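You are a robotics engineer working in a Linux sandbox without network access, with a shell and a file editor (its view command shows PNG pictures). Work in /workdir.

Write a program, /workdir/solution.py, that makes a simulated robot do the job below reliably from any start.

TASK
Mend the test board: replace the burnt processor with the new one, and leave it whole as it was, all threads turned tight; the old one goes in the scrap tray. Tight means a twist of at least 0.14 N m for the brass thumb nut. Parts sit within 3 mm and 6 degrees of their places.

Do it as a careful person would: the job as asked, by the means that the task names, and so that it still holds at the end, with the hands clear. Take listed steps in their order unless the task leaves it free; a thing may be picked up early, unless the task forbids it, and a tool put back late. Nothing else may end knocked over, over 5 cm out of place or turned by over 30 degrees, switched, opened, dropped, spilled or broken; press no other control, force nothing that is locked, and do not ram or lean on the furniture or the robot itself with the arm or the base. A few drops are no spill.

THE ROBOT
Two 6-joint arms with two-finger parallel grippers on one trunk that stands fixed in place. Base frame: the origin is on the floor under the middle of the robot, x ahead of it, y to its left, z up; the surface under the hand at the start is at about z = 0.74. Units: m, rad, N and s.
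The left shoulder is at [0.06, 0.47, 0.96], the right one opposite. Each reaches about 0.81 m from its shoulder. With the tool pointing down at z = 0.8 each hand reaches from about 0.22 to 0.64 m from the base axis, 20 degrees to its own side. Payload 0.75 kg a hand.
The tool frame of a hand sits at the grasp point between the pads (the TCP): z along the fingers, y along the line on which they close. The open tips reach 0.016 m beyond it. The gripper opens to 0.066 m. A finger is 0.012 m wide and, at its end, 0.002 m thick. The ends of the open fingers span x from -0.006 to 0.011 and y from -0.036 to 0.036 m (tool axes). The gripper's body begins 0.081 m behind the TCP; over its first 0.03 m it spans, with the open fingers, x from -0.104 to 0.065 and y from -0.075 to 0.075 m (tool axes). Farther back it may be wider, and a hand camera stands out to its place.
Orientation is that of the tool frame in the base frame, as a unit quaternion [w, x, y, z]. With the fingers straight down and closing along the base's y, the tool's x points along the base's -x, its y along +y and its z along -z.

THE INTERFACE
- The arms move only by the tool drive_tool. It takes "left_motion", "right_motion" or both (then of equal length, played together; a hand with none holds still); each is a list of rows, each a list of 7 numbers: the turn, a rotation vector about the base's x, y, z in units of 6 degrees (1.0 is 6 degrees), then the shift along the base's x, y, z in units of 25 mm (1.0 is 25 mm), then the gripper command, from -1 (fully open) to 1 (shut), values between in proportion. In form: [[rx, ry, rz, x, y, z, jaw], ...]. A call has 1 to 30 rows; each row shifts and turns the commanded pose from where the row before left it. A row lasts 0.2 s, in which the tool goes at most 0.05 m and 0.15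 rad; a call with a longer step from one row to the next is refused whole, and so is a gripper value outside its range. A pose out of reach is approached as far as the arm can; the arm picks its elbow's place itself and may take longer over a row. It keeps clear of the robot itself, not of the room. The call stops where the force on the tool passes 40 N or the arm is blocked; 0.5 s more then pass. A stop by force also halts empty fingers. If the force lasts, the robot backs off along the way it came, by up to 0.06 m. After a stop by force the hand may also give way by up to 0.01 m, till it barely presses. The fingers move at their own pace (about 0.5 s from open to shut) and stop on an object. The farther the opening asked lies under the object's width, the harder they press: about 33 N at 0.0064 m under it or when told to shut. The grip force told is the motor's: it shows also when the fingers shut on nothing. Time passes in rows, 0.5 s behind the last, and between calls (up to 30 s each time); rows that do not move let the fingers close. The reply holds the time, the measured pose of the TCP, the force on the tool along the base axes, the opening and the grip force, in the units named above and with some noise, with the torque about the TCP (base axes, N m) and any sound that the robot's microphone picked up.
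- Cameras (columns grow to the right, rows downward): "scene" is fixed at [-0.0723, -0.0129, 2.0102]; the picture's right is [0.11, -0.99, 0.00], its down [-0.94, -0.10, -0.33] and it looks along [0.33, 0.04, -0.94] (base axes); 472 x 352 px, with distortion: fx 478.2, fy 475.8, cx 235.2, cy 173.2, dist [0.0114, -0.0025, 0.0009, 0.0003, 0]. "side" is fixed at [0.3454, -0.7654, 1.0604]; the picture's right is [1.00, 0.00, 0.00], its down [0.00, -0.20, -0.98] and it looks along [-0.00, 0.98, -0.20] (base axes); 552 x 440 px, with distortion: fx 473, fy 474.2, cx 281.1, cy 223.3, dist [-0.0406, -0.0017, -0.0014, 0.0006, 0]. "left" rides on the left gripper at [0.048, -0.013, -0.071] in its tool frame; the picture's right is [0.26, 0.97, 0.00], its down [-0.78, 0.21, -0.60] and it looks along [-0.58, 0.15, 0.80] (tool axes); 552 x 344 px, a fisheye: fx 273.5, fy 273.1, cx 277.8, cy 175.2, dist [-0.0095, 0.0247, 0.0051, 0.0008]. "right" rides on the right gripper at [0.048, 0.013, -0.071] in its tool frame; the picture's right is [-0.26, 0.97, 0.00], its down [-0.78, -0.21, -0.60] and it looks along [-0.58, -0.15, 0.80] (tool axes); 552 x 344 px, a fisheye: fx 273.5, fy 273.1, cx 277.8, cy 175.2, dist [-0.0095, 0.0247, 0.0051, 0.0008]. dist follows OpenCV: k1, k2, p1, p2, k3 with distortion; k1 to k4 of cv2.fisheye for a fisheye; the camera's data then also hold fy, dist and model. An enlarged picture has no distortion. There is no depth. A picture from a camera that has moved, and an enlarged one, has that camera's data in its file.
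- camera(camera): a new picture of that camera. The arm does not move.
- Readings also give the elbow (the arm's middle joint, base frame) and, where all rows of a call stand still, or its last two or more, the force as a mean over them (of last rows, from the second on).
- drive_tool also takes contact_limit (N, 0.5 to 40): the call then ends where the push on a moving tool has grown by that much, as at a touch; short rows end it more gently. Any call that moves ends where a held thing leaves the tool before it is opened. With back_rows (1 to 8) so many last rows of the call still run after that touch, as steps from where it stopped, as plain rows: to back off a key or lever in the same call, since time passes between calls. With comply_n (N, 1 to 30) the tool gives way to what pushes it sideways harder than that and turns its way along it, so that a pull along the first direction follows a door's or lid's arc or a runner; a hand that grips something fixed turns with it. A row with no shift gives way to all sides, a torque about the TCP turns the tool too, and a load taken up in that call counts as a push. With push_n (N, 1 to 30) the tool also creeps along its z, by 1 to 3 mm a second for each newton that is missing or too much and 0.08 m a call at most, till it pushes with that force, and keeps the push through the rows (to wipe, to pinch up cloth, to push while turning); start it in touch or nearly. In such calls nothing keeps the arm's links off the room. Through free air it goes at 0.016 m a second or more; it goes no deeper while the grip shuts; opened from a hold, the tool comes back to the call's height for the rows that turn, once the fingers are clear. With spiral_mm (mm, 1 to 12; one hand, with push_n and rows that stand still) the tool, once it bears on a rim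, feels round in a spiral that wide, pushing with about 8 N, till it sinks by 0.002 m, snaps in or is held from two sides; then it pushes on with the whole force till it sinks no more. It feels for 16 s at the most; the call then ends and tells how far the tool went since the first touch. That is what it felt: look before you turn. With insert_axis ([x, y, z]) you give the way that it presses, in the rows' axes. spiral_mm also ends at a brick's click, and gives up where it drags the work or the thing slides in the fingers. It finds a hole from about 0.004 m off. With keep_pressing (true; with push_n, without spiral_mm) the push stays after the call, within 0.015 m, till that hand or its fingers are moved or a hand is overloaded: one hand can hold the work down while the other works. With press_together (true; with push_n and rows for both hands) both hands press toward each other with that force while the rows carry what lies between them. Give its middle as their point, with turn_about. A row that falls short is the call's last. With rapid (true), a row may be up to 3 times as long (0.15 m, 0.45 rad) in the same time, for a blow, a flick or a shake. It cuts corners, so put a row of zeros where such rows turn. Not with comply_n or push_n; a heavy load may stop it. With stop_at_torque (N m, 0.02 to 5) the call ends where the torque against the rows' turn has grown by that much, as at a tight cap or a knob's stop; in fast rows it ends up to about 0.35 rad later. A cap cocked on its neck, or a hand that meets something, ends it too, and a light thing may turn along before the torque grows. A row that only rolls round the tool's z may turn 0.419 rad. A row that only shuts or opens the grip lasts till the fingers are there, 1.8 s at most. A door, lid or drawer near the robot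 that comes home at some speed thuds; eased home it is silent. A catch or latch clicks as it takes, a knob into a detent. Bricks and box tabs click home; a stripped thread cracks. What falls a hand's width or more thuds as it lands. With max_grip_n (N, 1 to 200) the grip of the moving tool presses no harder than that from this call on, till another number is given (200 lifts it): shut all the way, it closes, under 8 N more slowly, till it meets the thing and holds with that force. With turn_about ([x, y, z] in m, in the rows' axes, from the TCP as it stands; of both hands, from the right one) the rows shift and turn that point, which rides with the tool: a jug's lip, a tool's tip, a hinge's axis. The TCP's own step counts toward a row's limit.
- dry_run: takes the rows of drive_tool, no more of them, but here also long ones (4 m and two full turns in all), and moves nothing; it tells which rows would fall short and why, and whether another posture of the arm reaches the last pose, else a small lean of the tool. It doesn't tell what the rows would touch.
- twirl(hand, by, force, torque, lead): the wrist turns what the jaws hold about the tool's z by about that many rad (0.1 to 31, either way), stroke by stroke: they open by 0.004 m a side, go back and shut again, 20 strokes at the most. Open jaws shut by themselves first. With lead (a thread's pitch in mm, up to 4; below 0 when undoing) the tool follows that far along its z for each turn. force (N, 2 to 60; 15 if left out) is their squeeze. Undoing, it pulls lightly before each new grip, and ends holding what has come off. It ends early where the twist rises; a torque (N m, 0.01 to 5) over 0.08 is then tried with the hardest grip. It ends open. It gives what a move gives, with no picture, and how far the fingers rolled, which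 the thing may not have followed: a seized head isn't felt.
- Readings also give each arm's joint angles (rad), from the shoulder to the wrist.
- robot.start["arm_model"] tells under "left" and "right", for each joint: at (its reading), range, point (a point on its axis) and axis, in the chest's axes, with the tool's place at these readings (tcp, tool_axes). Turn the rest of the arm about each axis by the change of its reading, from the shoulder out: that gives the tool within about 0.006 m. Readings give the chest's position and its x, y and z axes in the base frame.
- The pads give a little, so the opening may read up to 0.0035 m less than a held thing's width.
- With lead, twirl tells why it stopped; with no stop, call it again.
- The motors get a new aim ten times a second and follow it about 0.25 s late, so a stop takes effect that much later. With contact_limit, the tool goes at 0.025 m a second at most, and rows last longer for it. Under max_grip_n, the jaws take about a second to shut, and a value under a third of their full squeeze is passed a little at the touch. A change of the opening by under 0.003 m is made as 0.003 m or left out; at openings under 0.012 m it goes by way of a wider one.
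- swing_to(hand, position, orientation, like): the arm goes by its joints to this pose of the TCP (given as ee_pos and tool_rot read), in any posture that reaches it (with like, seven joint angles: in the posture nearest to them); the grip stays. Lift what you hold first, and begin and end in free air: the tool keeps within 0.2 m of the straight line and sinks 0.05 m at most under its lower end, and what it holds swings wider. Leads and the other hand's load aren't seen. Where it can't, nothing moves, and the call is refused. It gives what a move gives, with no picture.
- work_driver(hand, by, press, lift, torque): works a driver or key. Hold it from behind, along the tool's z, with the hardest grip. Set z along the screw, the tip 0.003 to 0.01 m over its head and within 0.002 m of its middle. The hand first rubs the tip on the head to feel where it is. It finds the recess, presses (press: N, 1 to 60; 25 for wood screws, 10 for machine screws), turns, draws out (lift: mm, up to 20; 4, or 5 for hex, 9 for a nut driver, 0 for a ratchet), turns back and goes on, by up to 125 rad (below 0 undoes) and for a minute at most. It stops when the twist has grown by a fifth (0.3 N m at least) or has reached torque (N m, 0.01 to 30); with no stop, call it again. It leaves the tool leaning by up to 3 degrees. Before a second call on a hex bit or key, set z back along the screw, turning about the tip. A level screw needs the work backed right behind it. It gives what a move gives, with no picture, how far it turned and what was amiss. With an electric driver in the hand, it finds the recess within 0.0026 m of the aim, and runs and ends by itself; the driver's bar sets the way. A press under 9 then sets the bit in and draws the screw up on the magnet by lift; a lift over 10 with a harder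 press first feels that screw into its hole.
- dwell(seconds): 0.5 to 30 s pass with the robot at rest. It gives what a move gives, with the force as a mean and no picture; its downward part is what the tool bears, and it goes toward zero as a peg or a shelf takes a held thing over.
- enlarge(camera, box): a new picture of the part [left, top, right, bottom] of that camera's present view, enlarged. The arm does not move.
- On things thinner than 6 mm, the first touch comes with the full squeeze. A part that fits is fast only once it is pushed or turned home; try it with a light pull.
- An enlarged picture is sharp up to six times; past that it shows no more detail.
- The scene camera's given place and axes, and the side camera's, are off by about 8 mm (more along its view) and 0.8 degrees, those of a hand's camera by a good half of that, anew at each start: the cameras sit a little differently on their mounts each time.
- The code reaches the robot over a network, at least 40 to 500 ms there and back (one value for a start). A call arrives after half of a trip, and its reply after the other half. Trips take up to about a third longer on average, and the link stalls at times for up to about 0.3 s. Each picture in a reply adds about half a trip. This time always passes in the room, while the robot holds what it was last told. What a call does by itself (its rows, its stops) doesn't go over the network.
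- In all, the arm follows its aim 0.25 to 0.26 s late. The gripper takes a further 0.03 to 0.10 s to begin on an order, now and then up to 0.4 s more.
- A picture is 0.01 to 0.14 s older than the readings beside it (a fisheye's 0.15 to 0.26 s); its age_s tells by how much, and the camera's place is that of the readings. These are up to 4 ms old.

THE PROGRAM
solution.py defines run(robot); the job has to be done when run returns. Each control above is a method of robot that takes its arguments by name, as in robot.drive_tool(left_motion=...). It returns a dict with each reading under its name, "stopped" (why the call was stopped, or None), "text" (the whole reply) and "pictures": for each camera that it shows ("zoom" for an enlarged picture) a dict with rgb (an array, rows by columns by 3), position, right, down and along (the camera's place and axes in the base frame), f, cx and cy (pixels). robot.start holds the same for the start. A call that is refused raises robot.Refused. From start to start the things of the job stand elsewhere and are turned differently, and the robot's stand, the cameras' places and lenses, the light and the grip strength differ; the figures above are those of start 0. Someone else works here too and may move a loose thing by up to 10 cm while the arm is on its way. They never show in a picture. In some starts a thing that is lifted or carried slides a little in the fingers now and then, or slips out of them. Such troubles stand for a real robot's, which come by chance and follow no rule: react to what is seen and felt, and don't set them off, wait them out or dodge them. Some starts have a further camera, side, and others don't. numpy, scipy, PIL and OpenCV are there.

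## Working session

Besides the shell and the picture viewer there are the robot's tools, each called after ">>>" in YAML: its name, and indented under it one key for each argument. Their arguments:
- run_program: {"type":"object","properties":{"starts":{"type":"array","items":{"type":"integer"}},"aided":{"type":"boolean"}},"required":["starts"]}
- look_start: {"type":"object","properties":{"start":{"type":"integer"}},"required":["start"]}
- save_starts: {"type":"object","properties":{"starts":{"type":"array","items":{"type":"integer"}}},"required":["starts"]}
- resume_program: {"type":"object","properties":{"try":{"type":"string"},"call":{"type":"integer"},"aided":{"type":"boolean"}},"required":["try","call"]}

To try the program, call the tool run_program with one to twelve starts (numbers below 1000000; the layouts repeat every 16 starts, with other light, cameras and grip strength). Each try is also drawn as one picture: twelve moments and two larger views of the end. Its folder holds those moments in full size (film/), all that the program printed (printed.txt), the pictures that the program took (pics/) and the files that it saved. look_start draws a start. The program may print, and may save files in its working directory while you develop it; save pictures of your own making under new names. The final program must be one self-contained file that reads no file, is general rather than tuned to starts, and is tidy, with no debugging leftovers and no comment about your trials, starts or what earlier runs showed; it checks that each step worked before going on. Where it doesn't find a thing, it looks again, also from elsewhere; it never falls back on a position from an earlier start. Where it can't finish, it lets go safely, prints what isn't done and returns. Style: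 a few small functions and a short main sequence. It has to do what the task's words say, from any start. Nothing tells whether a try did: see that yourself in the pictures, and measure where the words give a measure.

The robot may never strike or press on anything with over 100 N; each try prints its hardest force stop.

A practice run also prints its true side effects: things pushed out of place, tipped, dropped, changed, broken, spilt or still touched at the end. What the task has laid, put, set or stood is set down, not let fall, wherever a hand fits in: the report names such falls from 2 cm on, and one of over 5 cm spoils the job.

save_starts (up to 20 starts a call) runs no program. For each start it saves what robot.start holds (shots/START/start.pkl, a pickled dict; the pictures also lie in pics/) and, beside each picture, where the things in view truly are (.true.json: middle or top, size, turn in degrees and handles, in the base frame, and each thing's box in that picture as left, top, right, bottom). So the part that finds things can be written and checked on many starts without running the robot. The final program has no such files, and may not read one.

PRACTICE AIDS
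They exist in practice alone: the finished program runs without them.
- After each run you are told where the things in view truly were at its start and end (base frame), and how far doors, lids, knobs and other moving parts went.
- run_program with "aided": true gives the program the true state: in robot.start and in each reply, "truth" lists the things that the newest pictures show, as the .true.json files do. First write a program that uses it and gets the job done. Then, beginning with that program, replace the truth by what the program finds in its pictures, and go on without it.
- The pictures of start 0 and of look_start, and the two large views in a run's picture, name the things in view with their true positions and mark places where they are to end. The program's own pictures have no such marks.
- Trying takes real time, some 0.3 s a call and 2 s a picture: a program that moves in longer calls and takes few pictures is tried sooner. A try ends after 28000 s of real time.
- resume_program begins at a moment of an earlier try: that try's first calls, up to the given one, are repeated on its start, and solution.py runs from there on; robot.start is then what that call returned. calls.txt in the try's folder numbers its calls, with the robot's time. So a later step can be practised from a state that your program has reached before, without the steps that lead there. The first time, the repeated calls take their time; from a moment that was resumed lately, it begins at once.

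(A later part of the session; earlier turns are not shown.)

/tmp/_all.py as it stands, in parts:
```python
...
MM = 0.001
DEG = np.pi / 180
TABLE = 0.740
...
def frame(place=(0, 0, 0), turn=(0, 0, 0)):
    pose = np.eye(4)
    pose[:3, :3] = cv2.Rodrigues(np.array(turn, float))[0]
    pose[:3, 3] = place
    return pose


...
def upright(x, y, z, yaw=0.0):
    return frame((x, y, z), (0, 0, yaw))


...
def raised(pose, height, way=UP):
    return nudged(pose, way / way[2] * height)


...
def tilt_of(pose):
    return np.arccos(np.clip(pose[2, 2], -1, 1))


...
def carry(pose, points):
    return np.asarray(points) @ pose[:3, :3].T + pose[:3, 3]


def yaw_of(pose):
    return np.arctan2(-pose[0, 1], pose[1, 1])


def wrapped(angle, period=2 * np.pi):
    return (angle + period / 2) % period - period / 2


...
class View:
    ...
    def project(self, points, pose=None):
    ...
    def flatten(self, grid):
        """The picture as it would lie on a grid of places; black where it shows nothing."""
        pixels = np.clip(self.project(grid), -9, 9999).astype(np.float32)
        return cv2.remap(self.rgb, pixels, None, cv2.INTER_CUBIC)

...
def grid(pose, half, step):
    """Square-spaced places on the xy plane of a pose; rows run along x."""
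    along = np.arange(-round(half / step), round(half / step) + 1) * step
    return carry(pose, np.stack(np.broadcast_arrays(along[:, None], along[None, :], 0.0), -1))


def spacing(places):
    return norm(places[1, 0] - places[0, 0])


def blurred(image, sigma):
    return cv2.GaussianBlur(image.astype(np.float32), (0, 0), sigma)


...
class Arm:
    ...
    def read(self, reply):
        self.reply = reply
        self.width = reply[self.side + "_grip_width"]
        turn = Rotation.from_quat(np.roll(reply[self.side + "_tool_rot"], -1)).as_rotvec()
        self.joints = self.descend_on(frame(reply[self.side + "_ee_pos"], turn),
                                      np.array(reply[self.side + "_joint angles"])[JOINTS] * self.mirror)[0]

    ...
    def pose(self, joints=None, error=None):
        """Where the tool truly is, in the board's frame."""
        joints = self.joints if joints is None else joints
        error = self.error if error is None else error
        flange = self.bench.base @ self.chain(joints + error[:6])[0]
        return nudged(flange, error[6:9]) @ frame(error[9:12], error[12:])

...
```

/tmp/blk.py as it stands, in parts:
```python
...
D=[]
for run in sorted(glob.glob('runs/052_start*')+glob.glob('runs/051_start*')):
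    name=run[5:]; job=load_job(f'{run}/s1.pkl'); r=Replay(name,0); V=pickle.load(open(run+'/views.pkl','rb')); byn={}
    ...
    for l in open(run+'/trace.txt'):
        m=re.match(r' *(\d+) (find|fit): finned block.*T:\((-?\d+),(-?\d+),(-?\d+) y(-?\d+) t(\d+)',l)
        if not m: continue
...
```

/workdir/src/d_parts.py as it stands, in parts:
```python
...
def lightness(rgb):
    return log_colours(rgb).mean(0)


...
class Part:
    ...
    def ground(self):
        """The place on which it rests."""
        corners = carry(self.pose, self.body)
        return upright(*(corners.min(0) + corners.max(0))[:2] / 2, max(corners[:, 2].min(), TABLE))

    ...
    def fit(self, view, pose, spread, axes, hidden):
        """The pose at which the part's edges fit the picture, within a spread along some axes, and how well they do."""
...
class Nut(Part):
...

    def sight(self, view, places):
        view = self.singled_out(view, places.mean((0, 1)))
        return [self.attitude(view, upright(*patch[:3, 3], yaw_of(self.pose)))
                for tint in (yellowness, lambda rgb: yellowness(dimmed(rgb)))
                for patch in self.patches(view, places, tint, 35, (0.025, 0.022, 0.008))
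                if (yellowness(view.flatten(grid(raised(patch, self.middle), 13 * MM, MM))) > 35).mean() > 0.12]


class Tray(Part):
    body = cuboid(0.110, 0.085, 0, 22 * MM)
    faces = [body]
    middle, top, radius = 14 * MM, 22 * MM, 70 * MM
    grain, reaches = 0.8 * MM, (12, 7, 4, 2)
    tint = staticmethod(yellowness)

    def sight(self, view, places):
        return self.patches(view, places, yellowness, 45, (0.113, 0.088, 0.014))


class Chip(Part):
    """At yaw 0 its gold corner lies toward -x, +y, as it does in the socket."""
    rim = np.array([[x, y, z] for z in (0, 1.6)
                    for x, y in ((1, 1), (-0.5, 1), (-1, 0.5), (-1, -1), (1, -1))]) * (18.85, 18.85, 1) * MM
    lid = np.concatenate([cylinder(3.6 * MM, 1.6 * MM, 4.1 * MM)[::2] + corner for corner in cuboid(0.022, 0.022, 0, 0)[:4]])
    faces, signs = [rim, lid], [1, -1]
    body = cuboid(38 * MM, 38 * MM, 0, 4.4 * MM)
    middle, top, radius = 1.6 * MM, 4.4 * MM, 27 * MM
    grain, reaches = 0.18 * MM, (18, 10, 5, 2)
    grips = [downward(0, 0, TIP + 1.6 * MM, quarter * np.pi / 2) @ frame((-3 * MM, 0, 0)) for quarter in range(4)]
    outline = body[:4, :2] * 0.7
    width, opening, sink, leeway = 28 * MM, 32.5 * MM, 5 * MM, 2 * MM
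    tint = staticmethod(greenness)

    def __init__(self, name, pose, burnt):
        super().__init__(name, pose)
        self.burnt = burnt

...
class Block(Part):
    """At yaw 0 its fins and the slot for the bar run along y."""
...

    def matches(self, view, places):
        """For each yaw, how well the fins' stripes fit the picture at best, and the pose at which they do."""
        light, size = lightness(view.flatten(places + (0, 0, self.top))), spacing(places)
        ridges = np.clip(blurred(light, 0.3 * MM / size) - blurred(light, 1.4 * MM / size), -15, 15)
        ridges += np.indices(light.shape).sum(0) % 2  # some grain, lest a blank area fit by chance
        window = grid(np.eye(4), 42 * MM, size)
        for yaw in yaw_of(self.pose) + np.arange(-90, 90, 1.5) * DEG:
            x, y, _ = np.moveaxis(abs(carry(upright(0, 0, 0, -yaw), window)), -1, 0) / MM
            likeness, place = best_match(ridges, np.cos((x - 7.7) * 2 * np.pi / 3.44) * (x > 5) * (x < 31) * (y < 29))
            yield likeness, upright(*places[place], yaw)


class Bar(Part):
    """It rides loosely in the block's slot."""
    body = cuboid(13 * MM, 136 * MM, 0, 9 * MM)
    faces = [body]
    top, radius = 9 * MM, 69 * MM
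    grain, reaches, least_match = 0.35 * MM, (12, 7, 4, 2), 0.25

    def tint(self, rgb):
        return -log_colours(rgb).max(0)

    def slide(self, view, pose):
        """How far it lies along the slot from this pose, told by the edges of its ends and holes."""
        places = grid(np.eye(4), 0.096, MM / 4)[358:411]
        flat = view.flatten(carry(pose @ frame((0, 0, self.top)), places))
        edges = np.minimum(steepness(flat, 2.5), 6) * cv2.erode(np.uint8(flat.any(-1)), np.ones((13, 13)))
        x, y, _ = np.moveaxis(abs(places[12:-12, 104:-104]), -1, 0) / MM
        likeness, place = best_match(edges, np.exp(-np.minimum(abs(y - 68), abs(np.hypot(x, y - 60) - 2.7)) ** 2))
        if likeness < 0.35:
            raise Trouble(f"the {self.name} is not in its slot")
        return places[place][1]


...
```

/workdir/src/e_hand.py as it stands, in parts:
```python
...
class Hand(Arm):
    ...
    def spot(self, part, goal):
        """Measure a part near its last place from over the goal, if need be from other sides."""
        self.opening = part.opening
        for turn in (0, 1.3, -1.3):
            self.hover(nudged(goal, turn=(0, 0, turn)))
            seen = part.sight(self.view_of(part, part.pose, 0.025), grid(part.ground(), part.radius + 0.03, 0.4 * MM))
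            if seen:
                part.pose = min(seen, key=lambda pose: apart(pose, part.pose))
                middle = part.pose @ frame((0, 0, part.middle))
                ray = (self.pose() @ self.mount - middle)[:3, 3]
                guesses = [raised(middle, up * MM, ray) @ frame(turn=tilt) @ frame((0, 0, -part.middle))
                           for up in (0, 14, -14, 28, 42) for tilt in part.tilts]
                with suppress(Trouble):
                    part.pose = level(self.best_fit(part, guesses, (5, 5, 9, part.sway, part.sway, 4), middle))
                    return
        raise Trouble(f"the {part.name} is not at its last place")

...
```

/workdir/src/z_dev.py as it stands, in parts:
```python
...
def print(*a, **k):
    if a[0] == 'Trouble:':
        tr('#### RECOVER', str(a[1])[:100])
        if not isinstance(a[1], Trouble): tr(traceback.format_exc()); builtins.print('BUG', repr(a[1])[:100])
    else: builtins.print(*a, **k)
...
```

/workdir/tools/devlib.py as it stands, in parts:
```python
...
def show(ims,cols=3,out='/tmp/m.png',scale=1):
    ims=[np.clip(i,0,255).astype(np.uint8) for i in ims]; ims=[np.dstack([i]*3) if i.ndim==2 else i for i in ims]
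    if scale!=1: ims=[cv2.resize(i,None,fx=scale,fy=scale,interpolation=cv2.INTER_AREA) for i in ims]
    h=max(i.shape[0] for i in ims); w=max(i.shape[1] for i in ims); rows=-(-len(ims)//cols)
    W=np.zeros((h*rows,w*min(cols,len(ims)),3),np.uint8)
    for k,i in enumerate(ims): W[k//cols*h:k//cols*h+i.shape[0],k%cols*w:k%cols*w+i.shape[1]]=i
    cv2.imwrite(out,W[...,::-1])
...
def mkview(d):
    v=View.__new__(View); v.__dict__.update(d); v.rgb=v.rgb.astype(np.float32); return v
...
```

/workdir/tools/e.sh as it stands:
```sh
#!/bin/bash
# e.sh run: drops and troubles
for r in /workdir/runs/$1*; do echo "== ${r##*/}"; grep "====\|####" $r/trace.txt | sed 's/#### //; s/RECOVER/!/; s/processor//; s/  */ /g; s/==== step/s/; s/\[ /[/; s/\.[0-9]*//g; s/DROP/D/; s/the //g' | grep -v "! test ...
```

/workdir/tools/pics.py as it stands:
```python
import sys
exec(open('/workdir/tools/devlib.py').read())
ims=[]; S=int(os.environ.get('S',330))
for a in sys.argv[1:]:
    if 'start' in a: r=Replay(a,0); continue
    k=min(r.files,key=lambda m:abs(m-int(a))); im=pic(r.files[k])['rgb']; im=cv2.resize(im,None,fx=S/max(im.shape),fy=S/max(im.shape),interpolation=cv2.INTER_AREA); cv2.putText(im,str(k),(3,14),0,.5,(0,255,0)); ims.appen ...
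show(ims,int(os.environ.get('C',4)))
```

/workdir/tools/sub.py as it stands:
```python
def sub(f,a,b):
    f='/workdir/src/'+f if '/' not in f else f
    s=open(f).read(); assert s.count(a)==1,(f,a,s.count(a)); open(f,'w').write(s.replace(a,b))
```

>>> run_program:
  starts: [80,81,86,93,90]
  aided: true

```text
start 80: the program ran to its end; ended at 1338 s after 845 calls; force stops 0; side effects: none; picture: runs/054_start80/film.png
truly, at the start (base frame, m): new processor middle [0.267, 0.008, 0.755], turned -86.0 degrees; finned aluminium block middle [0.412, 0.112, 0.78], turned -90.0 degrees; black clamp bar middle [0.412, 0.112, 0.773], turned -90.0 degrees; brass thumb nut middle [0.412, 0.172, 0.788], turned -90.0 degrees; brass thumb nut middle [0.412, 0.052, 0.788], turned -90.0 degrees; rig scrap top [0.437, -0.088, 0.744], turned -90.0 degrees; pink chip rest middle [0.267, 0.008, 0.746], turned -86.0 degrees; scrap tray middle [0.437, -0.088, 0.751], turned -90.0 degrees; pink chip rest middle [0.262, 0.317, 0.746], turned -90.0 degrees; black blower middle [0.267, -0.265, 0.745], turned -98.0 degrees; disk caddy middle [0.387, -0.263, 0.745], turned -87.0 degrees; swab tube middle [0.315, 0.507, 0.781], turned -90.0 degrees; copper heat pipe middle [0.497, -0.358, 0.753], turned -90.0 degrees
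truly, at the end (base frame, m): new processor middle [0.267, 0.008, 0.755], turned -86.0 degrees; finned aluminium block middle [0.364, 0.115, 0.783], turned -90.0 degrees; black clamp bar middle [0.365, 0.115, 0.777], turned -90.0 degrees; brass thumb nut middle [0.372, 0.249, 0.75], turned 72.0 degrees; brass thumb nut middle [0.344, -0.019, 0.75], turned 74.0 degrees; burnt processor middle [0.412, 0.112, 0.761], turned -90.0 degrees; rig scrap top [0.437, -0.088, 0.744], turned -90.0 degrees; pink chip rest middle [0.267, 0.008, 0.746], turned -86.0 degrees; pink chip rest middle [0.262, 0.317, 0.746], turned -90.0 degrees; scrap tray middle [0.437, -0.088, 0.751], turned -90.0 degrees; blue main board middle [0.327, -0.41, 0.748], turned -88.0 degrees; test board leaflet middle [0.689, 0.059, 0.873], turned -72.0 degrees; pink cooler rest middle [0.497, -0.36, 0.748], turned -90.0 degrees; black blower middle [0.267, -0.265, 0.745], turned -98.0 degrees; disk caddy middle [0.387, -0.263, 0.745], turned -87.0 degrees; copper heat pipe middle [0.497, -0.358, 0.753], turned -90.0 degrees
FAILED at 5

start 81: the program ran to its end; ended at 1503 s after 1152 calls; force stops 0; side effects: none; picture: runs/054_start81/film.png
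truly, at the start (base frame, m): new processor middle [0.31, 0.062, 0.755], turned -91.0 degrees; finned aluminium block middle [0.412, 0.212, 0.78], turned -90.0 degrees; black clamp bar middle [0.412, 0.212, 0.773], turned -90.0 degrees; brass thumb nut middle [0.412, 0.272, 0.788], turned -90.0 degrees; brass thumb nut middle [0.412, 0.152, 0.788], turned -90.0 degrees; rig scrap top [0.424, 0.036, 0.744], turned 24.0 degrees; pink chip rest middle [0.31, 0.062, 0.746], turned -91.0 degrees; scrap tray middle [0.424, 0.036, 0.751], turned 24.0 degrees; disk caddy middle [0.387, -0.163, 0.745], turned -87.0 degrees; pink chip rest middle [0.262, 0.417, 0.746], turned -90.0 degrees; black blower middle [0.267, -0.165, 0.745], turned -98.0 degrees; swab tube middle [0.315, 0.607, 0.781], turned -90.0 degrees; copper heat pipe middle [0.497, -0.258, 0.753], turned -90.0 degrees; test board leaflet middle [0.655, 0.116, 0.873], turned -88.0 degrees; pink cooler rest middle [0.497, -0.26, 0.748], turned -90.0 degrees; blue main board middle [0.327, -0.31, 0.748], turned -88.0 degrees
truly, at the end (base frame, m): new processor middle [0.31, 0.062, 0.755], turned -91.0 degrees; finned aluminium block middle [0.374, 0.213, 0.786], turned -90.0 degrees; black clamp bar middle [0.376, 0.213, 0.779], turned -90.0 degrees; brass thumb nut middle [0.372, 0.346, 0.75], turned 63.0 degrees; brass thumb nut middle [0.342, 0.0, 0.75], turned 80.0 degrees; burnt processor middle [0.412, 0.212, 0.761], turned -90.0 degrees; rig scrap top [0.424, 0.036, 0.744], turned 24.0 degrees; pink chip rest middle [0.31, 0.062, 0.746], turned -91.0 degrees; scrap tray middle [0.424, 0.036, 0.751], turned 24.0 degrees; pink chip rest middle [0.262, 0.417, 0.746], turned -90.0 degrees; test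 board leaflet middle [0.655, 0.116, 0.873], turned -88.0 degrees; blue main board middle [0.327, -0.31, 0.748], turned -88.0 degrees; disk caddy middle [0.387, -0.163, 0.745], turned -87.0 degrees; black blower middle [0.267, -0.165, 0.745], turned -98.0 degrees; swab tube middle [0.315, 0.607, 0.781], turned -90.0 degrees; pink cooler rest middle [0.497, -0.26, 0.748], turned -90.0 degrees
FAILED at 7

start 86: the program ran to its end; ended at 1588 s after 1484 calls; force stops 0; side effects: none; picture: runs/054_start86/film.png
truly, at the start (base frame, m): new processor middle [0.311, -0.234, 0.755], turned -104.0 degrees; finned aluminium block middle [0.462, -0.038, 0.78], turned -90.0 degrees; black clamp bar middle [0.462, -0.038, 0.773], turned -90.0 degrees; brass thumb nut middle [0.462, 0.022, 0.788], turned -90.0 degrees; brass thumb nut middle [0.462, -0.098, 0.788], turned -90.0 degrees; rig scrap top [0.457, -0.213, 0.744], turned -103.0 degrees; pink chip rest middle [0.312, 0.167, 0.746], turned -90.0 degrees; disk caddy middle [0.437, -0.413, 0.745], turned -87.0 degrees; scrap tray middle [0.457, -0.213, 0.751], turned -103.0 degrees; black blower middle [0.317, -0.415, 0.745], turned -98.0 degrees; copper heat pipe middle [0.547, -0.508, 0.753], turned -90.0 degrees; pink chip rest middle [0.311, -0.234, 0.746], turned -104.0 degrees; swab tube middle [0.365, 0.357, 0.781], turned -90.0 degrees; pink cooler rest middle [0.547, -0.51, 0.748], turned -90.0 degrees; blue main board middle [0.377, -0.56, 0.748], turned -88.0 degrees; left lid hinge middle [0.647, -0.545, 0.766], turned -95.0 degrees
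truly, at the end (base frame, m): new processor middle [0.311, -0.234, 0.755], turned -104.0 degrees; finned aluminium block middle [0.462, -0.038, 0.78], turned -90.0 degrees; black clamp bar middle [0.462, -0.038, 0.774], turned -90.0 degrees; brass thumb nut middle [0.425, 0.097, 0.75], turned 74.0 degrees; brass thumb nut middle [0.388, -0.173, 0.75], turned 70.0 degrees; rig scrap top [0.457, -0.213, 0.744], turned -103.0 degrees; scrap tray middle [0.457, -0.213, 0.751], turned -103.0 degrees; yellow dusting brush middle [0.365, 0.47, 0.785], turned -90.0 degrees; blue spray bottle middle [0.365, 0.585, 0.793], turned -90.0 degrees; pink chip rest middle [0.311, -0.234, 0.746], turned -104.0 degrees; pink chip rest middle [0.312, 0.167, 0.746], turned -90.0 degrees; orange spray cap middle [0.365, 0.525, 0.752], turned -90.0 degrees; test board leaflet middle [0.742, -0.147, 0.873], turned -92.0 degrees; swab tube middle [0.365, 0.357, 0.781], turned -90.0 degrees; green swab lid middle [0.365, 0.413, 0.748], turned -90.0 degrees; disk caddy middle [0.437, -0.413, 0.745], turned -87.0 degrees
DONE

start 93: the program ran to its end; ended at 1905 s after 1119 calls; force stops 0; side effects: rig sink is still touched; picture: runs/054_start93/film.png
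truly, at the start (base frame, m): new processor middle [0.278, -0.009, 0.755], turned -59.0 degrees; finned aluminium block middle [0.362, 0.212, 0.78], turned -90.0 degrees; black clamp bar middle [0.362, 0.212, 0.773], turned -90.0 degrees; brass thumb nut middle [0.362, 0.272, 0.788], turned -90.0 degrees; brass thumb nut middle [0.362, 0.152, 0.788], turned -90.0 degrees; rig scrap top [0.387, 0.012, 0.744], turned -90.0 degrees; pink chip rest middle [0.278, -0.009, 0.746], turned -59.0 degrees; scrap tray middle [0.387, 0.012, 0.751], turned -90.0 degrees; pink chip rest middle [0.212, 0.417, 0.746], turned -90.0 degrees; disk caddy middle [0.337, -0.163, 0.745], turned -87.0 degrees; black blower middle [0.217, -0.165, 0.745], turned -98.0 degrees; swab tube middle [0.265, 0.607, 0.781], turned -90.0 degrees; test board leaflet middle [0.601, 0.12, 0.873], turned -84.0 degrees; copper heat pipe middle [0.447, -0.258, 0.753], turned -90.0 degrees; pink cooler rest middle [0.447, -0.26, 0.748], turned -90.0 degrees; blue main board middle [0.277, -0.31, 0.748], turned -88.0 degrees
truly, at the end (base frame, m): new processor middle [0.278, -0.009, 0.755], turned -59.0 degrees; finned aluminium block middle [0.37, 0.409, 0.783], turned -89.0 degrees; black clamp bar middle [0.313, 0.144, 0.76], turned 76.0 degrees; brass thumb nut middle [0.315, 0.079, 0.75], turned 57.0 degrees; brass thumb nut middle [0.274, 0.069, 0.75], turned 76.0 degrees; burnt processor middle [0.362, 0.212, 0.761], turned -90.0 degrees; rig scrap top [0.387, 0.012, 0.744], turned -90.0 degrees; pink chip rest middle [0.212, 0.417, 0.746], turned -90.0 degrees; swab tube middle [0.265, 0.607, 0.781], turned -90.0 degrees; green swab lid middle [0.265, 0.663, 0.748], turned -90.0 degrees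; yellow dusting brush middle [0.265, 0.72, 0.785], turned -90.0 degrees; blue main board middle [0.277, -0.31, 0.748], turned -88.0 degrees; white cleaning caddy middle [0.45, 0.74, 0.754], turned -90.0 degrees; test board leaflet middle [0.601, 0.12, 0.873], turned -84.0 degrees; orange spray cap middle [0.265, 0.775, 0.752], turned -90.0 degrees; right lid hinge middle [0.547, -0.365, 0.766], turned -85.0 degrees
FAILED at 4

start 90: the program ran to its end; ended at 1053 s after 582 calls; force stops 0; side effects: none; picture: runs/054_start90/film.png
truly, at the start (base frame, m): new processor middle [0.315, -0.034, 0.755], turned -96.0 degrees; finned aluminium block middle [0.462, 0.062, 0.78], turned -90.0 degrees; black clamp bar middle [0.462, 0.062, 0.773], turned -90.0 degrees; brass thumb nut middle [0.462, 0.122, 0.788], turned -90.0 degrees; brass thumb nut middle [0.462, 0.002, 0.788], turned -90.0 degrees; rig scrap top [0.487, -0.138, 0.744], turned -90.0 degrees; pink chip rest middle [0.315, -0.034, 0.746], turned -96.0 degrees; scrap tray middle [0.487, -0.138, 0.751], turned -90.0 degrees; black blower middle [0.317, -0.315, 0.745], turned -98.0 degrees; pink chip rest middle [0.312, 0.267, 0.746], turned -90.0 degrees; disk caddy middle [0.437, -0.313, 0.745], turned -87.0 degrees; swab tube middle [0.365, 0.457, 0.781], turned -90.0 degrees; copper heat pipe middle [0.547, -0.408, 0.753], turned -90.0 degrees; blue main board middle [0.377, -0.46, 0.748], turned -88.0 degrees; pink cooler rest middle [0.547, -0.41, 0.748], turned -90.0 degrees
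truly, at the end (base frame, m): new processor middle [0.315, -0.034, 0.755], turned -96.0 degrees; finned aluminium block middle [0.367, 0.063, 0.768], turned -90.0 degrees; black clamp bar middle [0.369, 0.061, 0.762], turned -90.0 degrees; brass thumb nut middle [0.423, 0.201, 0.75], turned 65.0 degrees; brass thumb nut middle [0.26, 0.002, 0.75], turned 80.0 degrees; burnt processor middle [0.462, 0.062, 0.761], turned -90.0 degrees; rig scrap top [0.487, -0.138, 0.744], turned -90.0 degrees; pink chip rest middle [0.315, -0.034, 0.746], turned -96.0 degrees; pink chip rest middle [0.312, 0.267, 0.746], turned -90.0 degrees; scrap tray middle [0.487, -0.138, 0.751], turned -90.0 degrees; blue main board middle [0.377, -0.46, 0.748], turned -88.0 degrees; black blower middle [0.317, -0.315, 0.745], turned -98.0 degrees; disk caddy middle [0.437, -0.313, 0.745], turned -87.0 degrees; pink cooler rest middle [0.547, -0.41, 0.748], turned -90.0 degrees; test board leaflet middle [0.72, 0.113, 0.873], turned -90.0 degrees; copper heat pipe middle [0.547, -0.408, 0.753], turned -90.0 degrees
FAILED at 4
```

```bash
cd /workdir && tools/e.sh 054 110 | grep -v END | sed 's/ is not at its last place/ NALP/; s/finned //g'; tail -32 runs/054_start80/trace.txt | grep -v set_aside | cut -c1-170 | head -14;  tail -32 runs/054_start90/trace.txt | grep -v set_aside | cut -c1-170 | head -14
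```

```text
== 054_start80

s3 349 D from [-25 1 41] y0 t0 w21 T:(-27,3,29 y0 t1) T:(-27,4,36 y0 t1)
s4 446 D from [-158 42 2] y0 t0 w57 T:(-157,43,0 y0 t0) T:(-157,45,6 y0 t0)
s4 498 ! block is not as it should be
s4 500 ! stopped in row 1 (left hand): held thing left tool; commanded pose is now measured o
s5 616 D from [-36 2 42] y0 t0 w0 T:(-48,3,19 y0 t15) T:(-47,3,31 y0 t15)
s5 645 ! block NALP++++++++
== 054_start81

s3 364 D from [-47 2 44] y0 t0 w0 T:(-66,3,20 y0 t0) T:(-66,4,26 y0 t0)
s4 465 D from [-47 2 42] y-0 t0 w0 T:(-46,1,25 y1 t6) T:(-46,3,33 y1 t6)
s4 525 ! fingers missed block
s4 556 ! block NALP
s5 709 D from [0 0 52] y-0 t0 w0 T:(0,0,23 y0 t0) T:(0,0,29 y0 t0)
s6 804 D from [-152 36 5 ] y0 t0 w57 T:(-152,36,0 y1 t1) T:(-151,36,6 y1 t1)
s7 933 D from [-24 1 43] y-0 t0 w0 T:(-41,1,14 y0 t37) T:(-38,1,32 y0 t37)
s7 960 ! block NALP++++++++
== 054_start86

s3 386 D from [-3 -4 49] y0 t0 w0 T:(0,0,23 y0 t0) T:(0,3,44 y1 t0)
s4 492 D from [-80 -4 33] y0 t0 w0 T:(-93,-5,-1 y0 t30) T:(-90,-1,16 y0 t30)
s5 647 D from [-1 -0 35] y0 t0 w0 T:(0,0,23 y0 t0) T:(-1,0,29 y0 t0)
s6 745 D from [-158 39 1] y0 t0 w57 T:(-157,40,2 y0 t0) T:(-157,42,7 y0 t0)
s6 828 ! clamp bar does not sit in its place
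s7 960 D from [-1 -0 50] y-0 t0 w0 T:(0,0,23 y0 t0) T:(0,0,29 y0 t0)
s81058 D from [-160 39 0] y0 t0 w57 T:(-161,38,0 y0 t0) T:(-161,40,6 y0 t0)
s81139 ! clamp bar does not sit in its place+
s91320 D from [-75 -1 41] y0 t0 w0 T:(-106,-5,0 y0 t21) T:(-104,-7,13 y0 t21)
s101373 D from [-96 -4 11] y-0 t21 w57 T:(-98,-3,3 y-1 t21) T:(-96,-5,16 y-1 t21)
== 054_start90

s3 343 D from [-47 3 41] y-0 t0 w0 T:(-95,1,0 y0 t28) T:(-93,-1,15 y0 t28)
s4 371 ! block NALP+++++++++
== 054_start93

s3 345 D from [-24 35 56] y-0 t0 w0 T:(-40,35,13 y-3 t31) T:(-37,36,26 y-3 t31)
s3 368 ! block is not as it should be
s3 394 ! block NALP
s3 430 ! block is not as it should be+
s3 478 ! block NALP
s3 513 ! block is not as it should be+
s4 663 ! clamp bar is not in its slot
s4 666 D from [0 194 26] y0 t0 w0 T:(0,194,0 y0 t0) T:(-49,-68,14 y166 t90)
s4 717 ! clamp bar is not in its slot+++++++
 733 fit: FAIL finned block [-85.4   3.   21.8] y-0.0 t4.1 d[2.2 0.4 0.4] m0.55 of 25 T:(-48,3,19 y0 t15)
 739 fit: FAIL finned block [-74.1   2.7  16. ] y0.1 t20.7 d[ 17.    0.5 -12.7] m0.58 of 25 T:(-48,3,19 y0 t15)
 745 fit: FAIL finned block [-82.1   3.7  15.1] y-0.0 t10.2 d[11.9  5.5  8.2] m0.46 of 25 T:(-48,3,19 y0 t15)
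 745 #### RECOVER the finned block is not at its last place
 751 find: finned block [-83.9   9.2   0. ] y-0.3 t0.0 T:(-48,3,19 y0 t15)
 751 find: finned block [-83.9   9.2   0. ] y-0.3 t0.0 T:(-48,3,19 y0 t15)
 758 fit: FAIL finned block [-86.4   3.1  22.5] y0.1 t2.9 d[1.6 0.4 0.9] m0.55 of 25 T:(-48,3,19 y0 t15)
 764 fit: FAIL finned block [-75.1   2.4  16.3] y-0.0 t19.1 d[ 16.    0.  -12.5] m0.58 of 25 T:(-48,3,19 y0 t15)
 770 fit: FAIL finned block [-82.9   3.9  14.7] y-0.0 t9.1 d[11.1  5.5  7.4] m0.46 of 25 T:(-48,3,19 y0 t15)
 770 #### RECOVER the finned block is not at its last place
 776 find: finned block [-83.9   9.4   0. ] y-0.3 t0.0 T:(-48,3,19 y0 t15)
 776 find: finned block [-83.9   9.4   0. ] y-0.3 t0.0 T:(-48,3,19 y0 t15)
 783 fit: FAIL finned block [-86.9   3.1  23.2] y0.0 t1.9 d[1.1 0.5 1.7] m0.55 of 25 T:(-48,3,19 y0 t15)
 789 fit: FAIL finned block [-75.2   2.6  16.4] y0.1 t19.0 d[ 15.9   0.  -12.3] m0.59 of 25 T:(-48,3,19 y0 t15)
 453 fit: FAIL finned block [-128.4   -0.5  -10.1] y-0.2 t11.4 d[  8.3  -1.6 -10.1] m0.52 of 25 T:(-95,1,0 y0 t28)
 459 fit: FAIL finned block [-122.3    1.1   -4.2] y0.0 t23.1 d[ 18.    0.  -11.8] m0.54 of 25 T:(-95,1,0 y0 t28)
 465 fit: FAIL finned block [-118.1    1.2    6. ] y-0.1 t11.8 d[-6.6  2.9  6. ] m0.49 of 25 T:(-95,1,0 y0 t28)
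 465 #### RECOVER the finned block is not at its last place
 471 find: finned block [-137.     0.8    0. ] y0.2 t0.0 T:(-95,1,0 y0 t28)
 471 find: finned block [-137.     0.8    0. ] y0.2 t0.0 T:(-95,1,0 y0 t28)
 477 fit: FAIL finned block [-129.4   -0.7   -9.4] y-0.3 t10.1 d[ 7.6 -1.5 -9.4] m0.52 of 25 T:(-95,1,0 y0 t28)
 483 fit: FAIL finned block [-122.2    0.9   -4.2] y-0.2 t23.4 d[ 18.   -0.3 -11.7] m0.53 of 25 T:(-95,1,0 y0 t28)
 489 fit: FAIL finned block [-110.     1.3   -4.4] y0.1 t8.5 d[5.3 0.9 3.1] m0.53 of 25 T:(-95,1,0 y0 t28)
 489 #### RECOVER the finned block is not at its last place
 495 find: finned block [-136.9    0.9    0. ] y0.2 t0.0 T:(-95,1,0 y0 t28)
 495 find: finned block [-136.9    0.9    0. ] y0.2 t0.0 T:(-95,1,0 y0 t28)
 501 fit: FAIL finned block [-130.    -0.3   -9.4] y-0.0 t8.9 d[ 6.9 -1.2 -9.4] m0.52 of 25 T:(-95,1,0 y0 t28)
 507 fit: FAIL finned block [-122.4    1.1   -3.8] y0.2 t22.7 d[ 17.7   0.6 -11.3] m0.53 of 25 T:(-95,1,0 y0 t28)
```

```bash
cd /workdir && cat > /tmp/e5.py <<'E'
exec(open('/workdir/tools/sub.py').read())
s=open('/workdir/src/d_parts.py').read()
a=s.index('    def matches(self, view, places):'); b=s.index('class Bar(Part)')
s=s[:a]+'''    def matches(self, view, places):
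        """For each yaw, how well the fins fit at best, and where. The two groups get some play, as the block may be tilted."""
        light, size = lightness(view.flatten(places + (0, 0, self.top))), spacing(places) / MM
        ridges = np.clip(blurred(light, 0.3 / size) - blurred(light, 1.4 / size), -15, 15)
        x, y = np.meshgrid(*(np.arange(-(half // size), half // size + 1) * size for half in (17, 34)), indexing="ij")
        group = np.float32(np.cos(x * 2 * np.pi / 3.44) * (abs(x) < 13) * (abs(y) < 29))
        middle, half = (len(places) - 1) / 2, round(18 / size)
        for yaw in yaw_of(self.pose) + np.arange(-90, 90, 1.5) * DEG:
            turned = cv2.warpAffine(ridges, cv2.getRotationMatrix2D((middle, middle), -yaw / DEG, 1), ridges.shape)
            grain = np.float32(np.indices(turned.shape).sum(0) % 2)
            scores = cv2.matchTemplate(turned + grain, group, cv2.TM_CCOEFF_NORMED)
            scores = blurred(cv2.dilate(scores, np.ones((round(4 / size) | 1, round(8 / size) | 1))), 1.5 / size)
            front, back = scores[:-2 * half], scores[2 * half:]
            _, top, _, (col, row) = cv2.minMaxLoc(np.minimum(front, back) / 2 + (front + back) / 4)
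            offset = (np.array([row + half, col]) + np.array(group.shape) // 2 - middle) * size * MM
            yield top, upright(*places.mean((0, 1)), yaw) @ frame((*offset, 0))


'''+s[b:]
open('/workdir/src/d_parts.py','w').write(s)
E
python3 /tmp/e5.py; sed -i "s#glob.glob('runs/052_start\*')#glob.glob('runs/05[24]_start*')#; /^ims=\[\]/,\$d; s/(find|fit): finned block/(find|fit):(?: FAIL)? finned block/" /tmp/blk.py && python3 /tmp/blk.py && cat > /tmp/bt2.py <<'E'
exec(open('/workdir/tools/devlib.py').read())
import sys,time
cv2.setNumThreads(1)
kind=sys.argv[1]; seenk=Counter()
for d in pickle.load(open('/tmp/blocks.pkl','rb')):
    if d['kind']!=kind: continue
    T=d['T']; key=(d['run'],*(T//3)) if T[4]>3 else (d['run'][-2:],)
    seenk[key]+=1
    if seenk[key]>(1 if kind=='scene' or T[4]<10 else 3) or T[4]>60: continue
    v=mkview(d['view']); b=Block('b',upright(T[0]*MM,T[1]*MM,TABLE+T[2]*MM,T[3]*DEG))
    px=v.project(carry(b.pose,b.body[:4])); 
    if (px<0).any() or (px>np.array(v.rgb.shape[1::-1])).any(): continue
    t0=time.time(); S=[]; m=b.matches
    def mm(*a):
        L=list(m(*a)); S.append(max(l[0] for l in L)); return L
    b.matches=mm
    seen=b.sight(v,grid(b.ground(),*((b.radius+.03,.4*MM) if kind=='hand' else (.1,.5*MM))))
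    if not seen: print(d['run'],d['n'],T,'none %.2f'%max(S)); continue
    if kind=='scene': print(d['run'][9:],'t%d'%T[4],'s%.2f'%max(S),(seen[0][:2,3]/MM-T[:2]).round(),round(wrapped(yaw_of(seen[0])/DEG-T[3],180)),end=' | '); continue
    middle=seen[0]@frame((0,0,b.middle)); ray=(v.pose-middle)[:3,3]; best=(None,0); k=0
    for up in (0,14,-14,28,42):
        for tilt in b.tilts:
            if best[1]<.88:
                k+=1; f=b.fit(v,raised(middle,up*MM,ray)@frame(turn=tilt)@frame((0,0,-b.middle)),(5,5,9,8,8,4),middle,d['hidden'])
                if f[1]>best[1]+.03: best=f; kb=k
    c=carry(best[0],(0,0,.017)); e=(c[:2]/MM-T[:2]).round(); t=tilt_of(best[0])/DEG
    print(('ok' if abs(e).max()<2.5 and abs(t-T[4])<4 else f"\nBAD {d['run']} {d['n']} {e} t{t:.0f}"),'T%d s%.2f m%.2f'%(T[4],max(S),best[1]),kb,end=' | ')
E
(python3 /tmp/bt2.py scene > /tmp/o1 &) ; timeout 560 python3 /tmp/bt2.py hand > /tmp/o2; cat /tmp/o1 /tmp/o2 | sed 's/\. / /g; s/  */ /g; s/\.\]/]/g; s/s0\./s./g; s/m0\./m./g'
```

```text
Counter({'hand': 353, 'scene': 331})
48 t0 s.79 [ 0 -0] 0 | 48 t14 s.74 [3 7] 4 | 49 t0 s.76 [-0 1] 0 | 50 t0 s.74 [0 1] 0 | 50 t20 s.72 [2 8] 6 | 53 t0 s.74 [-0 1] 0 | 53 t29 s.64 [ 4 19] 14 | 53 t7 s.76 [1 3] 3 | 54 t0 s.74 [ 1 -0] 0 | 54 t16 s.81 [-4 1] 0 | 54 t17 s.78 [-5 0] 0 | 54 t17 s.77 [-4 0] 0 | 54 t7 s.73 [3 0] 0 | 56 t0 s.75 [0 2] 0 | 56 t8 s.78 [ 1 -1] -2 | 58 t0 s.80 [ 1 -0] 0 | 61 t0 s.75 [-0 -1] 0 | 64 t0 s.79 [0 1] 0 | 64 t15 s.76 [-4 2] 0 | 64 t17 s.77 [-4 2] 0 | 64 t28 s.75 [-6 2] 0 | 64 t9 s.72 [3 1] 0 | 64 t5 s.76 [-1 0] 0 | 64 t5 s.80 [-1 1] 0 | 64 t16 s.79 [-5 2] 0 | 64 t15 s.74 [-4 1] 0 | 65 t0 s.78 [0 1] 0 | 65 t5 s.82 [-1 1] 0 | 65 t5 s.78 [-0 2] 0 | 66 t0 s.77 [-0 -0] 0 | 66 t15 s.64 [-3 0] 0 | 66 t4 s.79 [-1 -0] 0 | 66 t5 s.76 [-1 0] 0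 | 66 t5 s.74 [-1 0] 0 | 70 t0 s.74 [-0 -0] 0 | 70 t8 s.80 [25 6] 0 | 70 t29 s.74 [-21 -5] 0 | 70 t4 s.73 [-1 0] 0 | 70 t5 s.80 [-0 1] 0 | 70 t9 s.70 [26 5] 0 | 74 t0 s.81 [-0 1] 0 | 74 t14 s.70 [-3 2] 0 | 74 t5 s.80 [-1 1] 0 | 77 t0 s.79 [ 0 -1] 0 | 77 t29 s.72 [3 9] 8 | 77 t7 s.73 [2 3] 3 | 77 t4 s.75 [-1 -2] 0 | 80 t0 s.80 [0 1] 0 | 80 t10 s.64 [3 1] 0 | 80 t15 s.74 [-3 3] 0 | 81 t0 s.76 [ 0 -1] 0 | 81 t14 s.50 [-2 1] 0 | 81 t13 s.48 [-2 2] 0 | 81 t23 s.63 [-5 -0] 0 | 86 t0 s.76 [-0 1] 0 | 86 t30 s.67 [-7 1] 0 | 86 t21 s.78 [-5 2] 0 | 86 t15 s.81 [-3 1] 0 | 90 t0 s.74 [-0 1] 0 | 90 t28 s.56 [-6 2] 0 | 93 t0 s.75 [-0 1] 0 | 93 t31 s.74 [-6 3] 2 | ok T0 s.77 m.99 1 | ok T14 s.53 m.98 1 | ok T0 s.77 m1.00 1 | ok T0 s.77 m1.00 1 | 
BAD 051_start50 359 [ 0 -6] t20 T20 s.41 m.87 19 | ok T0 s.78 m.99 1 | 
BAD 051_start53 416 [ 5 28] t27 T29 s.30 m.47 1 | 
BAD 051_start53 427 [ 3 28] t28 T29 s.33 m.48 1 | ok T7 s.64 m.95 1 | ok T0 s.78 m.99 1 | ok T17 s.47 m1.00 1 | ok T17 s.52 m.98 1 | ok T17 s.50 m.98 1 | 
BAD 051_start54 718 [ 6 -0] t16 T17 s.47 m.78 1 | ok T7 s.65 m.96 1 | ok T0 s.78 m.95 1 | ok T8 s.62 m.87 1 | ok T0 s.77 m1.00 1 | ok T0 s.79 m.99 1 | ok T0 s.78 m.99 1 | 
BAD 052_start64 383 [10 -3] t22 T17 s.48 m.59 10 | 
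BAD 052_start64 443 [-9 -0] t29 T28 s.37 m.62 5 | ok T9 s.61 m.77 1 | ok T5 s.77 m.99 1 | ok T15 s.55 m1.00 1 | ok T0 s.77 m.99 1 | ok T5 s.77 m.99 1 | ok T0 s.80 m.99 1 | ok T4 s.79 m.99 1 | ok T5 s.76 m1.00 1 | ok T5 s.74 m1.00 1 | ok T0 s.80 m.99 1 | ok T8 s.70 m.99 1 | ok T29 s.38 m.98 5 | 
BAD 052_start70 733 [12 1] t31 T29 s.40 m.50 10 | 
BAD 052_start70 792 [12 1] t31 T29 s.42 m.50 10 | ok T5 s.76 m1.00 1 | ok T9 s.64 m.99 1 | ok T0 s.79 m.99 1 | ok T5 s.72 m.99 1 | ok T0 s.79 m.95 1 | 
BAD 052_start77 671 [ -3 -32] t25 T29 s.31 m.53 1 | ok T7 s.57 m.98 1 | ok T4 s.73 m.99 1 | ok T0 s.77 m.99 1 | ok T10 s.55 m.99 19 | ok T0 s.78 m1.00 1 | ok T0 s.80 m1.00 1 | 
BAD 054_start86 1337 [12 -4] t20 T21 s.44 m.58 6 | 
BAD 054_start86 1403 [-3 -1] t15 T15 s.56 m.82 10 | ok T0 s.79 m1.00 1 | ok T0 s.77 m.96 1 | 054_start93 387 [-40 35 13 -3 31] none 0.26
```

```bash
cd /workdir && grep -A3 "DROP from \[-13" runs/052_start70/trace.txt | cut -c1-150; cat > /tmp/e6.py <<'E'
exec(open('/workdir/tools/sub.py').read())
s=open('/workdir/src/d_parts.py').read()
a=s.index('    def sight(self, view, places):\n        """Look for the fins'); b=s.index('class Bar(Part)')
s=s[:a]+'''    def sight(self, view, places):
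        """Look for the fins' tops at their last height, then higher and lower, and from close by also tilted."""
        size, step = spacing(places), 0.05 * (view.pose[2, 3] - 0.78)
        ups = [up for up in sorted(np.arange(-6, 7) * step, key=abs) if abs(up) < 0.045]
        top = upright(*places.mean((0, 1)) + (0, 0, self.top), yaw_of(self.pose))
        best = self.search(view, [raised(top, up) for up in ups if TABLE + self.top - step < top[2, 3] + up < 0.825],
                           len(places) // 2 * size, size, np.arange(-90, 90, 1.5))
        if best[0] < 0.7 and step < 0.02:
            tilted = [raised(best[1], up, (view.pose - best[1])[:3, 3]) @ frame(turn=np.multiply(tilt, share))
                      for up, share, tilt in product(ups, (0.5, 1, 1.5), self.tilts[1:])]
            best = self.search(view, tilted, 0.062, size, (-3, 0, 3), best)
        return [best[1] @ frame((0, 0, -self.top))] if best[0] > 0.35 else []

    def search(self, view, planes, half, size, yaws, best=(-1, None)):
        """How well the two groups of fins fit at best on one of these planes, and their pose there."""
        x, y = np.meshgrid(*(np.arange(-(reach // size), reach // size + 1) * size for reach in (0.017, 0.034)), indexing="ij")
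        group = np.float32(np.cos(x * 2 * np.pi / (3.44 * MM)) * (abs(x) < 0.013) * (abs(y) < 0.029))
        middle, shift = round(half / size), round(0.018 / size)
        for plane in planes:
            light = lightness(view.flatten(grid(plane, half, size)))
            ridges = np.clip(blurred(light, 0.3 * MM / size) - blurred(light, 1.4 * MM / size), -15, 15)
            grain = np.float32(np.indices(light.shape).sum(0) % 2)
            for yaw in yaws:
                turned = cv2.warpAffine(ridges, cv2.getRotationMatrix2D((middle, middle), -yaw, 1), ridges.shape)
                scores = cv2.matchTemplate(turned + grain, group, cv2.TM_CCOEFF_NORMED)
                scores = blurred(cv2.dilate(scores, np.ones((9, 17))), 3)
                _, score, _, (col, row) = cv2.minMaxLoc(np.minimum(scores[:-2 * shift], scores[2 * shift:]))
                if score > best[0]:
                    offset = (np.array([row + shift, col]) + np.array(group.shape) // 2 - middle) * size
                    best = score, plane @ upright(0, 0, 0, yaw * DEG) @ frame((*offset, 0))
            if best[0] > 0.7:
                break
        return best


'''+s[b:]
open('/workdir/src/d_parts.py','w').write(s)
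s=open('/tmp/bt2.py').read()
s=s.replace("m=b.matches","m=b.search").replace("L=list(m(*a)); S.append(max(l[0] for l in L)); return L","L=m(*a); S.append(L[0]); return L").replace("b.matches=mm","b.search=mm").replace("(1 if kind=='scene' or T[4]<10 else 3) or T[4]>60","(1 if kind=='scene' or T[4]<10 else 3) or T[4]>60 or kind=='scene' and 3<T[4]<10")
open('/tmp/bt2.py','w').write(s)
E
python3 /tmp/e6.py; (python3 /tmp/bt2.py scene > /tmp/o1 &) ; timeout 560 python3 /tmp/bt2.py hand > /tmp/o2; cat /tmp/o1 /tmp/o2 | sed 's/\. / /g; s/  */ /g; s/\.\]/]/g; s/s0\./s./g; s/m0\./m./g' | sed 's/[0-9]* t0 s.[78][0-9] \[ *-*[01] *-*[012]\] 0 |//g; s/ok T[0-9] s.[678][0-9] m[1.9]*[0-9]* 1 |//g; s/  */ /g'
```

```text
 430 #### DROP from [-13.   -1.4  49.9] y-0.1 t0.4 w0  T:(-9,-2,23 y1 t8)  T:(-10,-2,32 y1 t8)
 431 #### RECOVER test drop
 439 find: finned block [-29.4  -0.9   0. ] y1.2 t0.0 T:(-9,-2,23 y1 t8)
 440 set_aside: finned block [-160.    40.5    0. ] y-0.0 t0.0
 48 t14 s.73 [3 6] 4 | 50 t20 s.72 [ 2 10] 6 | 53 t29 s.63 [ 5 15] 14 | 54 t16 s.81 [-4 0] 0 | 54 t17 s.78 [-5 0] 0 | 54 t17 s.76 [-4 0] 0 | 64 t15 s.73 [-4 2] 0 | 64 t17 s.76 [-4 2] 0 | 64 t28 s.73 [-5 1] 0 | 64 t16 s.78 [-4 2] 0 | 64 t15 s.72 [-4 1] 0 | 66 t15 s.60 [-2 0] 0 | 70 t29 s.74 [-21 -4] 0 | 74 t14 s.69 [-3 3] 0 | 77 t29 s.71 [ 3 12] 8 | 80 t10 s.62 [3 0] 0 | 80 t15 s.74 [-3 4] 0 | 81 t14 s.44 [-2 1] 0 | 81 t13 s.39 [-1 4] 0 | 81 t23 s.62 [-5 -1] 0 | 86 t30 s.64 [-7 0] 0 | 86 t21 s.77 [-5 2] 0 | 86 t15 s.78 [-3 2] 0 | 90 t28 s.51 [-6 4] 0 | 93 t31 s.71 [-6 2] 2 | ok T14 s.56 m.98 1 | ok T20 s.74 m.98 1 | 
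BAD 051_start53 416 [ 1 -3] t29 T29 s.63 m.91 1 | 
BAD 051_start53 427 [ 2 15] t28 T29 s.44 m.70 1 | ok T17 s.73 m1.00 1 | ok T17 s.71 m.98 1 | ok T17 s.73 m.97 1 | ok T17 s.72 m1.00 1 | ok T17 s.81 m1.00 1 | ok T28 s.79 m.99 1 | ok T15 s.77 m1.00 1 | ok T5 s.70 m.95 10 | ok T29 s.72 m.98 1 | ok T29 s.78 m1.00 1 | ok T29 s.79 m1.00 1 | 
BAD 052_start77 671 [-0 -6] t28 T29 s.53 m.83 2 | ok T10 s.80 m.94 1 | ok T21 s.77 m1.00 1 | ok T15 s.74 m1.00 1 | 054_start93 387 [-40 35 13 -3 31] none 0.27
```

```bash
cd /workdir && cat > /tmp/b70.py <<'E'
exec(open('/workdir/tools/devlib.py').read())
D=[d for d in pickle.load(open('/tmp/blocks.pkl','rb')) if d['run']=='052_start70' and d['kind']=='scene' and d['T'][4]>6]
ims=[]
for d in D[:1]+D[-3:-1]:
    T=d['T']; print(d['n'],T); ims.append(mkview(d['view']).flatten(grid(upright(T[0]*MM,T[1]*MM,TABLE+.034+T[2]*MM),.07,.45*MM))[::-1,::-1])
show(ims,3)
E
python3 /tmp/b70.py; head -12 runs/052_start70/trace.txt | cut -c1-200; head -8 runs/054_start86/trace.txt | cut -c1-200
```

```text
439 [-9. -2. 23.  1.  8.]
786 [-94.   7.   0.   0.  29.]
807 [-94.   7.   0.   0.  29.]
   0 ==== step 0
  10 find: new processor [-147.5 -197.3    0. ] y-14.5 t0.0 T:(-151,-196,13 y-14 t0)
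  12 find: scrap tray [  -5.2 -174.7    0. ] y77.3 t0.0 T:(-5,-175,0 y-13 t0)
  22 locate: FAILED
  26 locate: FAILED
  30 locate: FAILED
  30    xx calibrate: the left camera does not see the board
  30 #### RECOVER the left camera does not see the board
  39 find: new processor [-147.5 -197.4    0. ] y-14.5 t0.0 T:(-151,-196,13 y-14 t0)
  40 find: scrap tray [  -5.2 -174.6    0. ] y77.2 t0.0 T:(-5,-175,0 y-13 t0)
  50 locate: FAILED
  54 locate: FAILED
   0 ==== step 0
  11 find: new processor [-149.6 -197.1    0. ] y-14.6 t0.0 T:(-151,-196,13 y-14 t0)
  11 find: new processor [-149.6 -197.1    0. ] y-14.6 t0.0 T:(-151,-196,13 y-14 t0)
  14 find: scrap tray [  -4.4 -175.     0. ] y77.4 t0.0 T:(-5,-175,0 y-13 t0)
  14 find: scrap tray [  -4.4 -175.     0. ] y77.4 t0.0 T:(-5,-175,0 y-13 t0)
  34 calibrate: left [ 0.2  0.1  0.6 -3.2  2.1 -0.6] [13.4  3.1  0.2 -0.2  0.  -0. ]
  37 set_aside: finned block [-157.    40.5    0. ] y-0.0 t0.0
  37 ==== step 1
```

View /tmp/m.png

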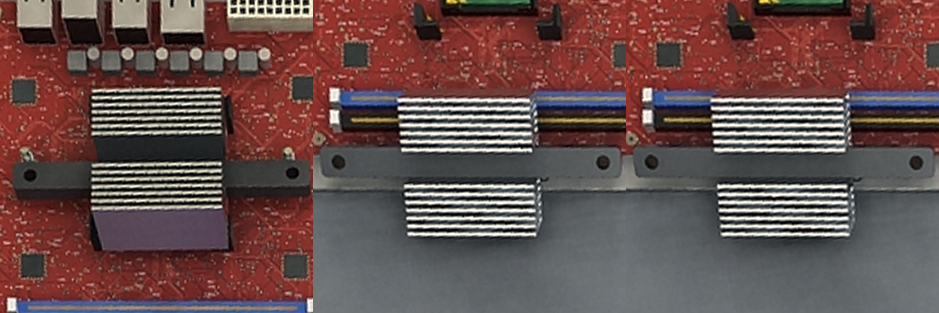

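```bash
cd /workdir && sed -n 12,24p runs/052_start70/trace.txt | cut -c1-200; cat > /tmp/b70.py <<'E'
exec(open('/workdir/tools/devlib.py').read())
D=[d for d in pickle.load(open('/tmp/blocks.pkl','rb')) if d['run']=='052_start70' and d['kind']=='scene' and d['T'][4]>6]
for d in D[:3]:
    T=d['T']; b=Block('b',upright(T[0]*MM,T[1]*MM,TABLE+T[2]*MM,T[3]*DEG)); print(d['n'],T,b.sight(mkview(d['view']),grid(b.ground(),.1,.5*MM))[0][:3,3]/MM)
E
python3 /tmp/b70.py; python3 tools/pics.py 052_start70 22 26 30 50 54 58 78 82 2>&1 | tail -2
```

```text
  54 locate: FAILED
  59 locate: FAILED
  59    xx calibrate: the left camera does not see the board
  59 #### RECOVER the left camera does not see the board
  68 find: new processor [-147.5 -197.4    0. ] y-14.5 t0.0 T:(-151,-196,13 y-14 t0)
  69 find: scrap tray [  -5.2 -174.7    0. ] y77.2 t0.0 T:(-5,-175,0 y-13 t0)
  79 locate: FAILED
  89 calibrate: left [-0.1  0.1  0.5 -2.9  2.2 -1. ] [ 6.8 11.5  0.4  0.   0.7 -0. ]
  92 set_aside: finned block [-160.    40.5    0. ] y-0.0 t0.0
  92 ==== step 1
  93 find: left nut [ 1.2 60.2 38. ] y-0.0 t0.0 T:(0,60,38 y0 t0) (0,-60,38 y0 t0)
  94 set_aside: left nut [-40. 135.   0.] y-0.0 t0.0
 100 fit: left nut [-0.3 59.7 38.1] y1.4 t0.6 d[ 0.5 -1.1  0.1] m0.82 T:(0,60,38 y0 t0) (0,-60,38 y0 t0)
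439 [-9. -2. 23.  1.  8.] [ 16.38   4.94 718.58]
704 [-94.   7.   0.   0.  29.] [-115.5     2.5   784.42]
726 [-94.   7.   0.   0.  29.] [-115.5     2.5   784.42]
```

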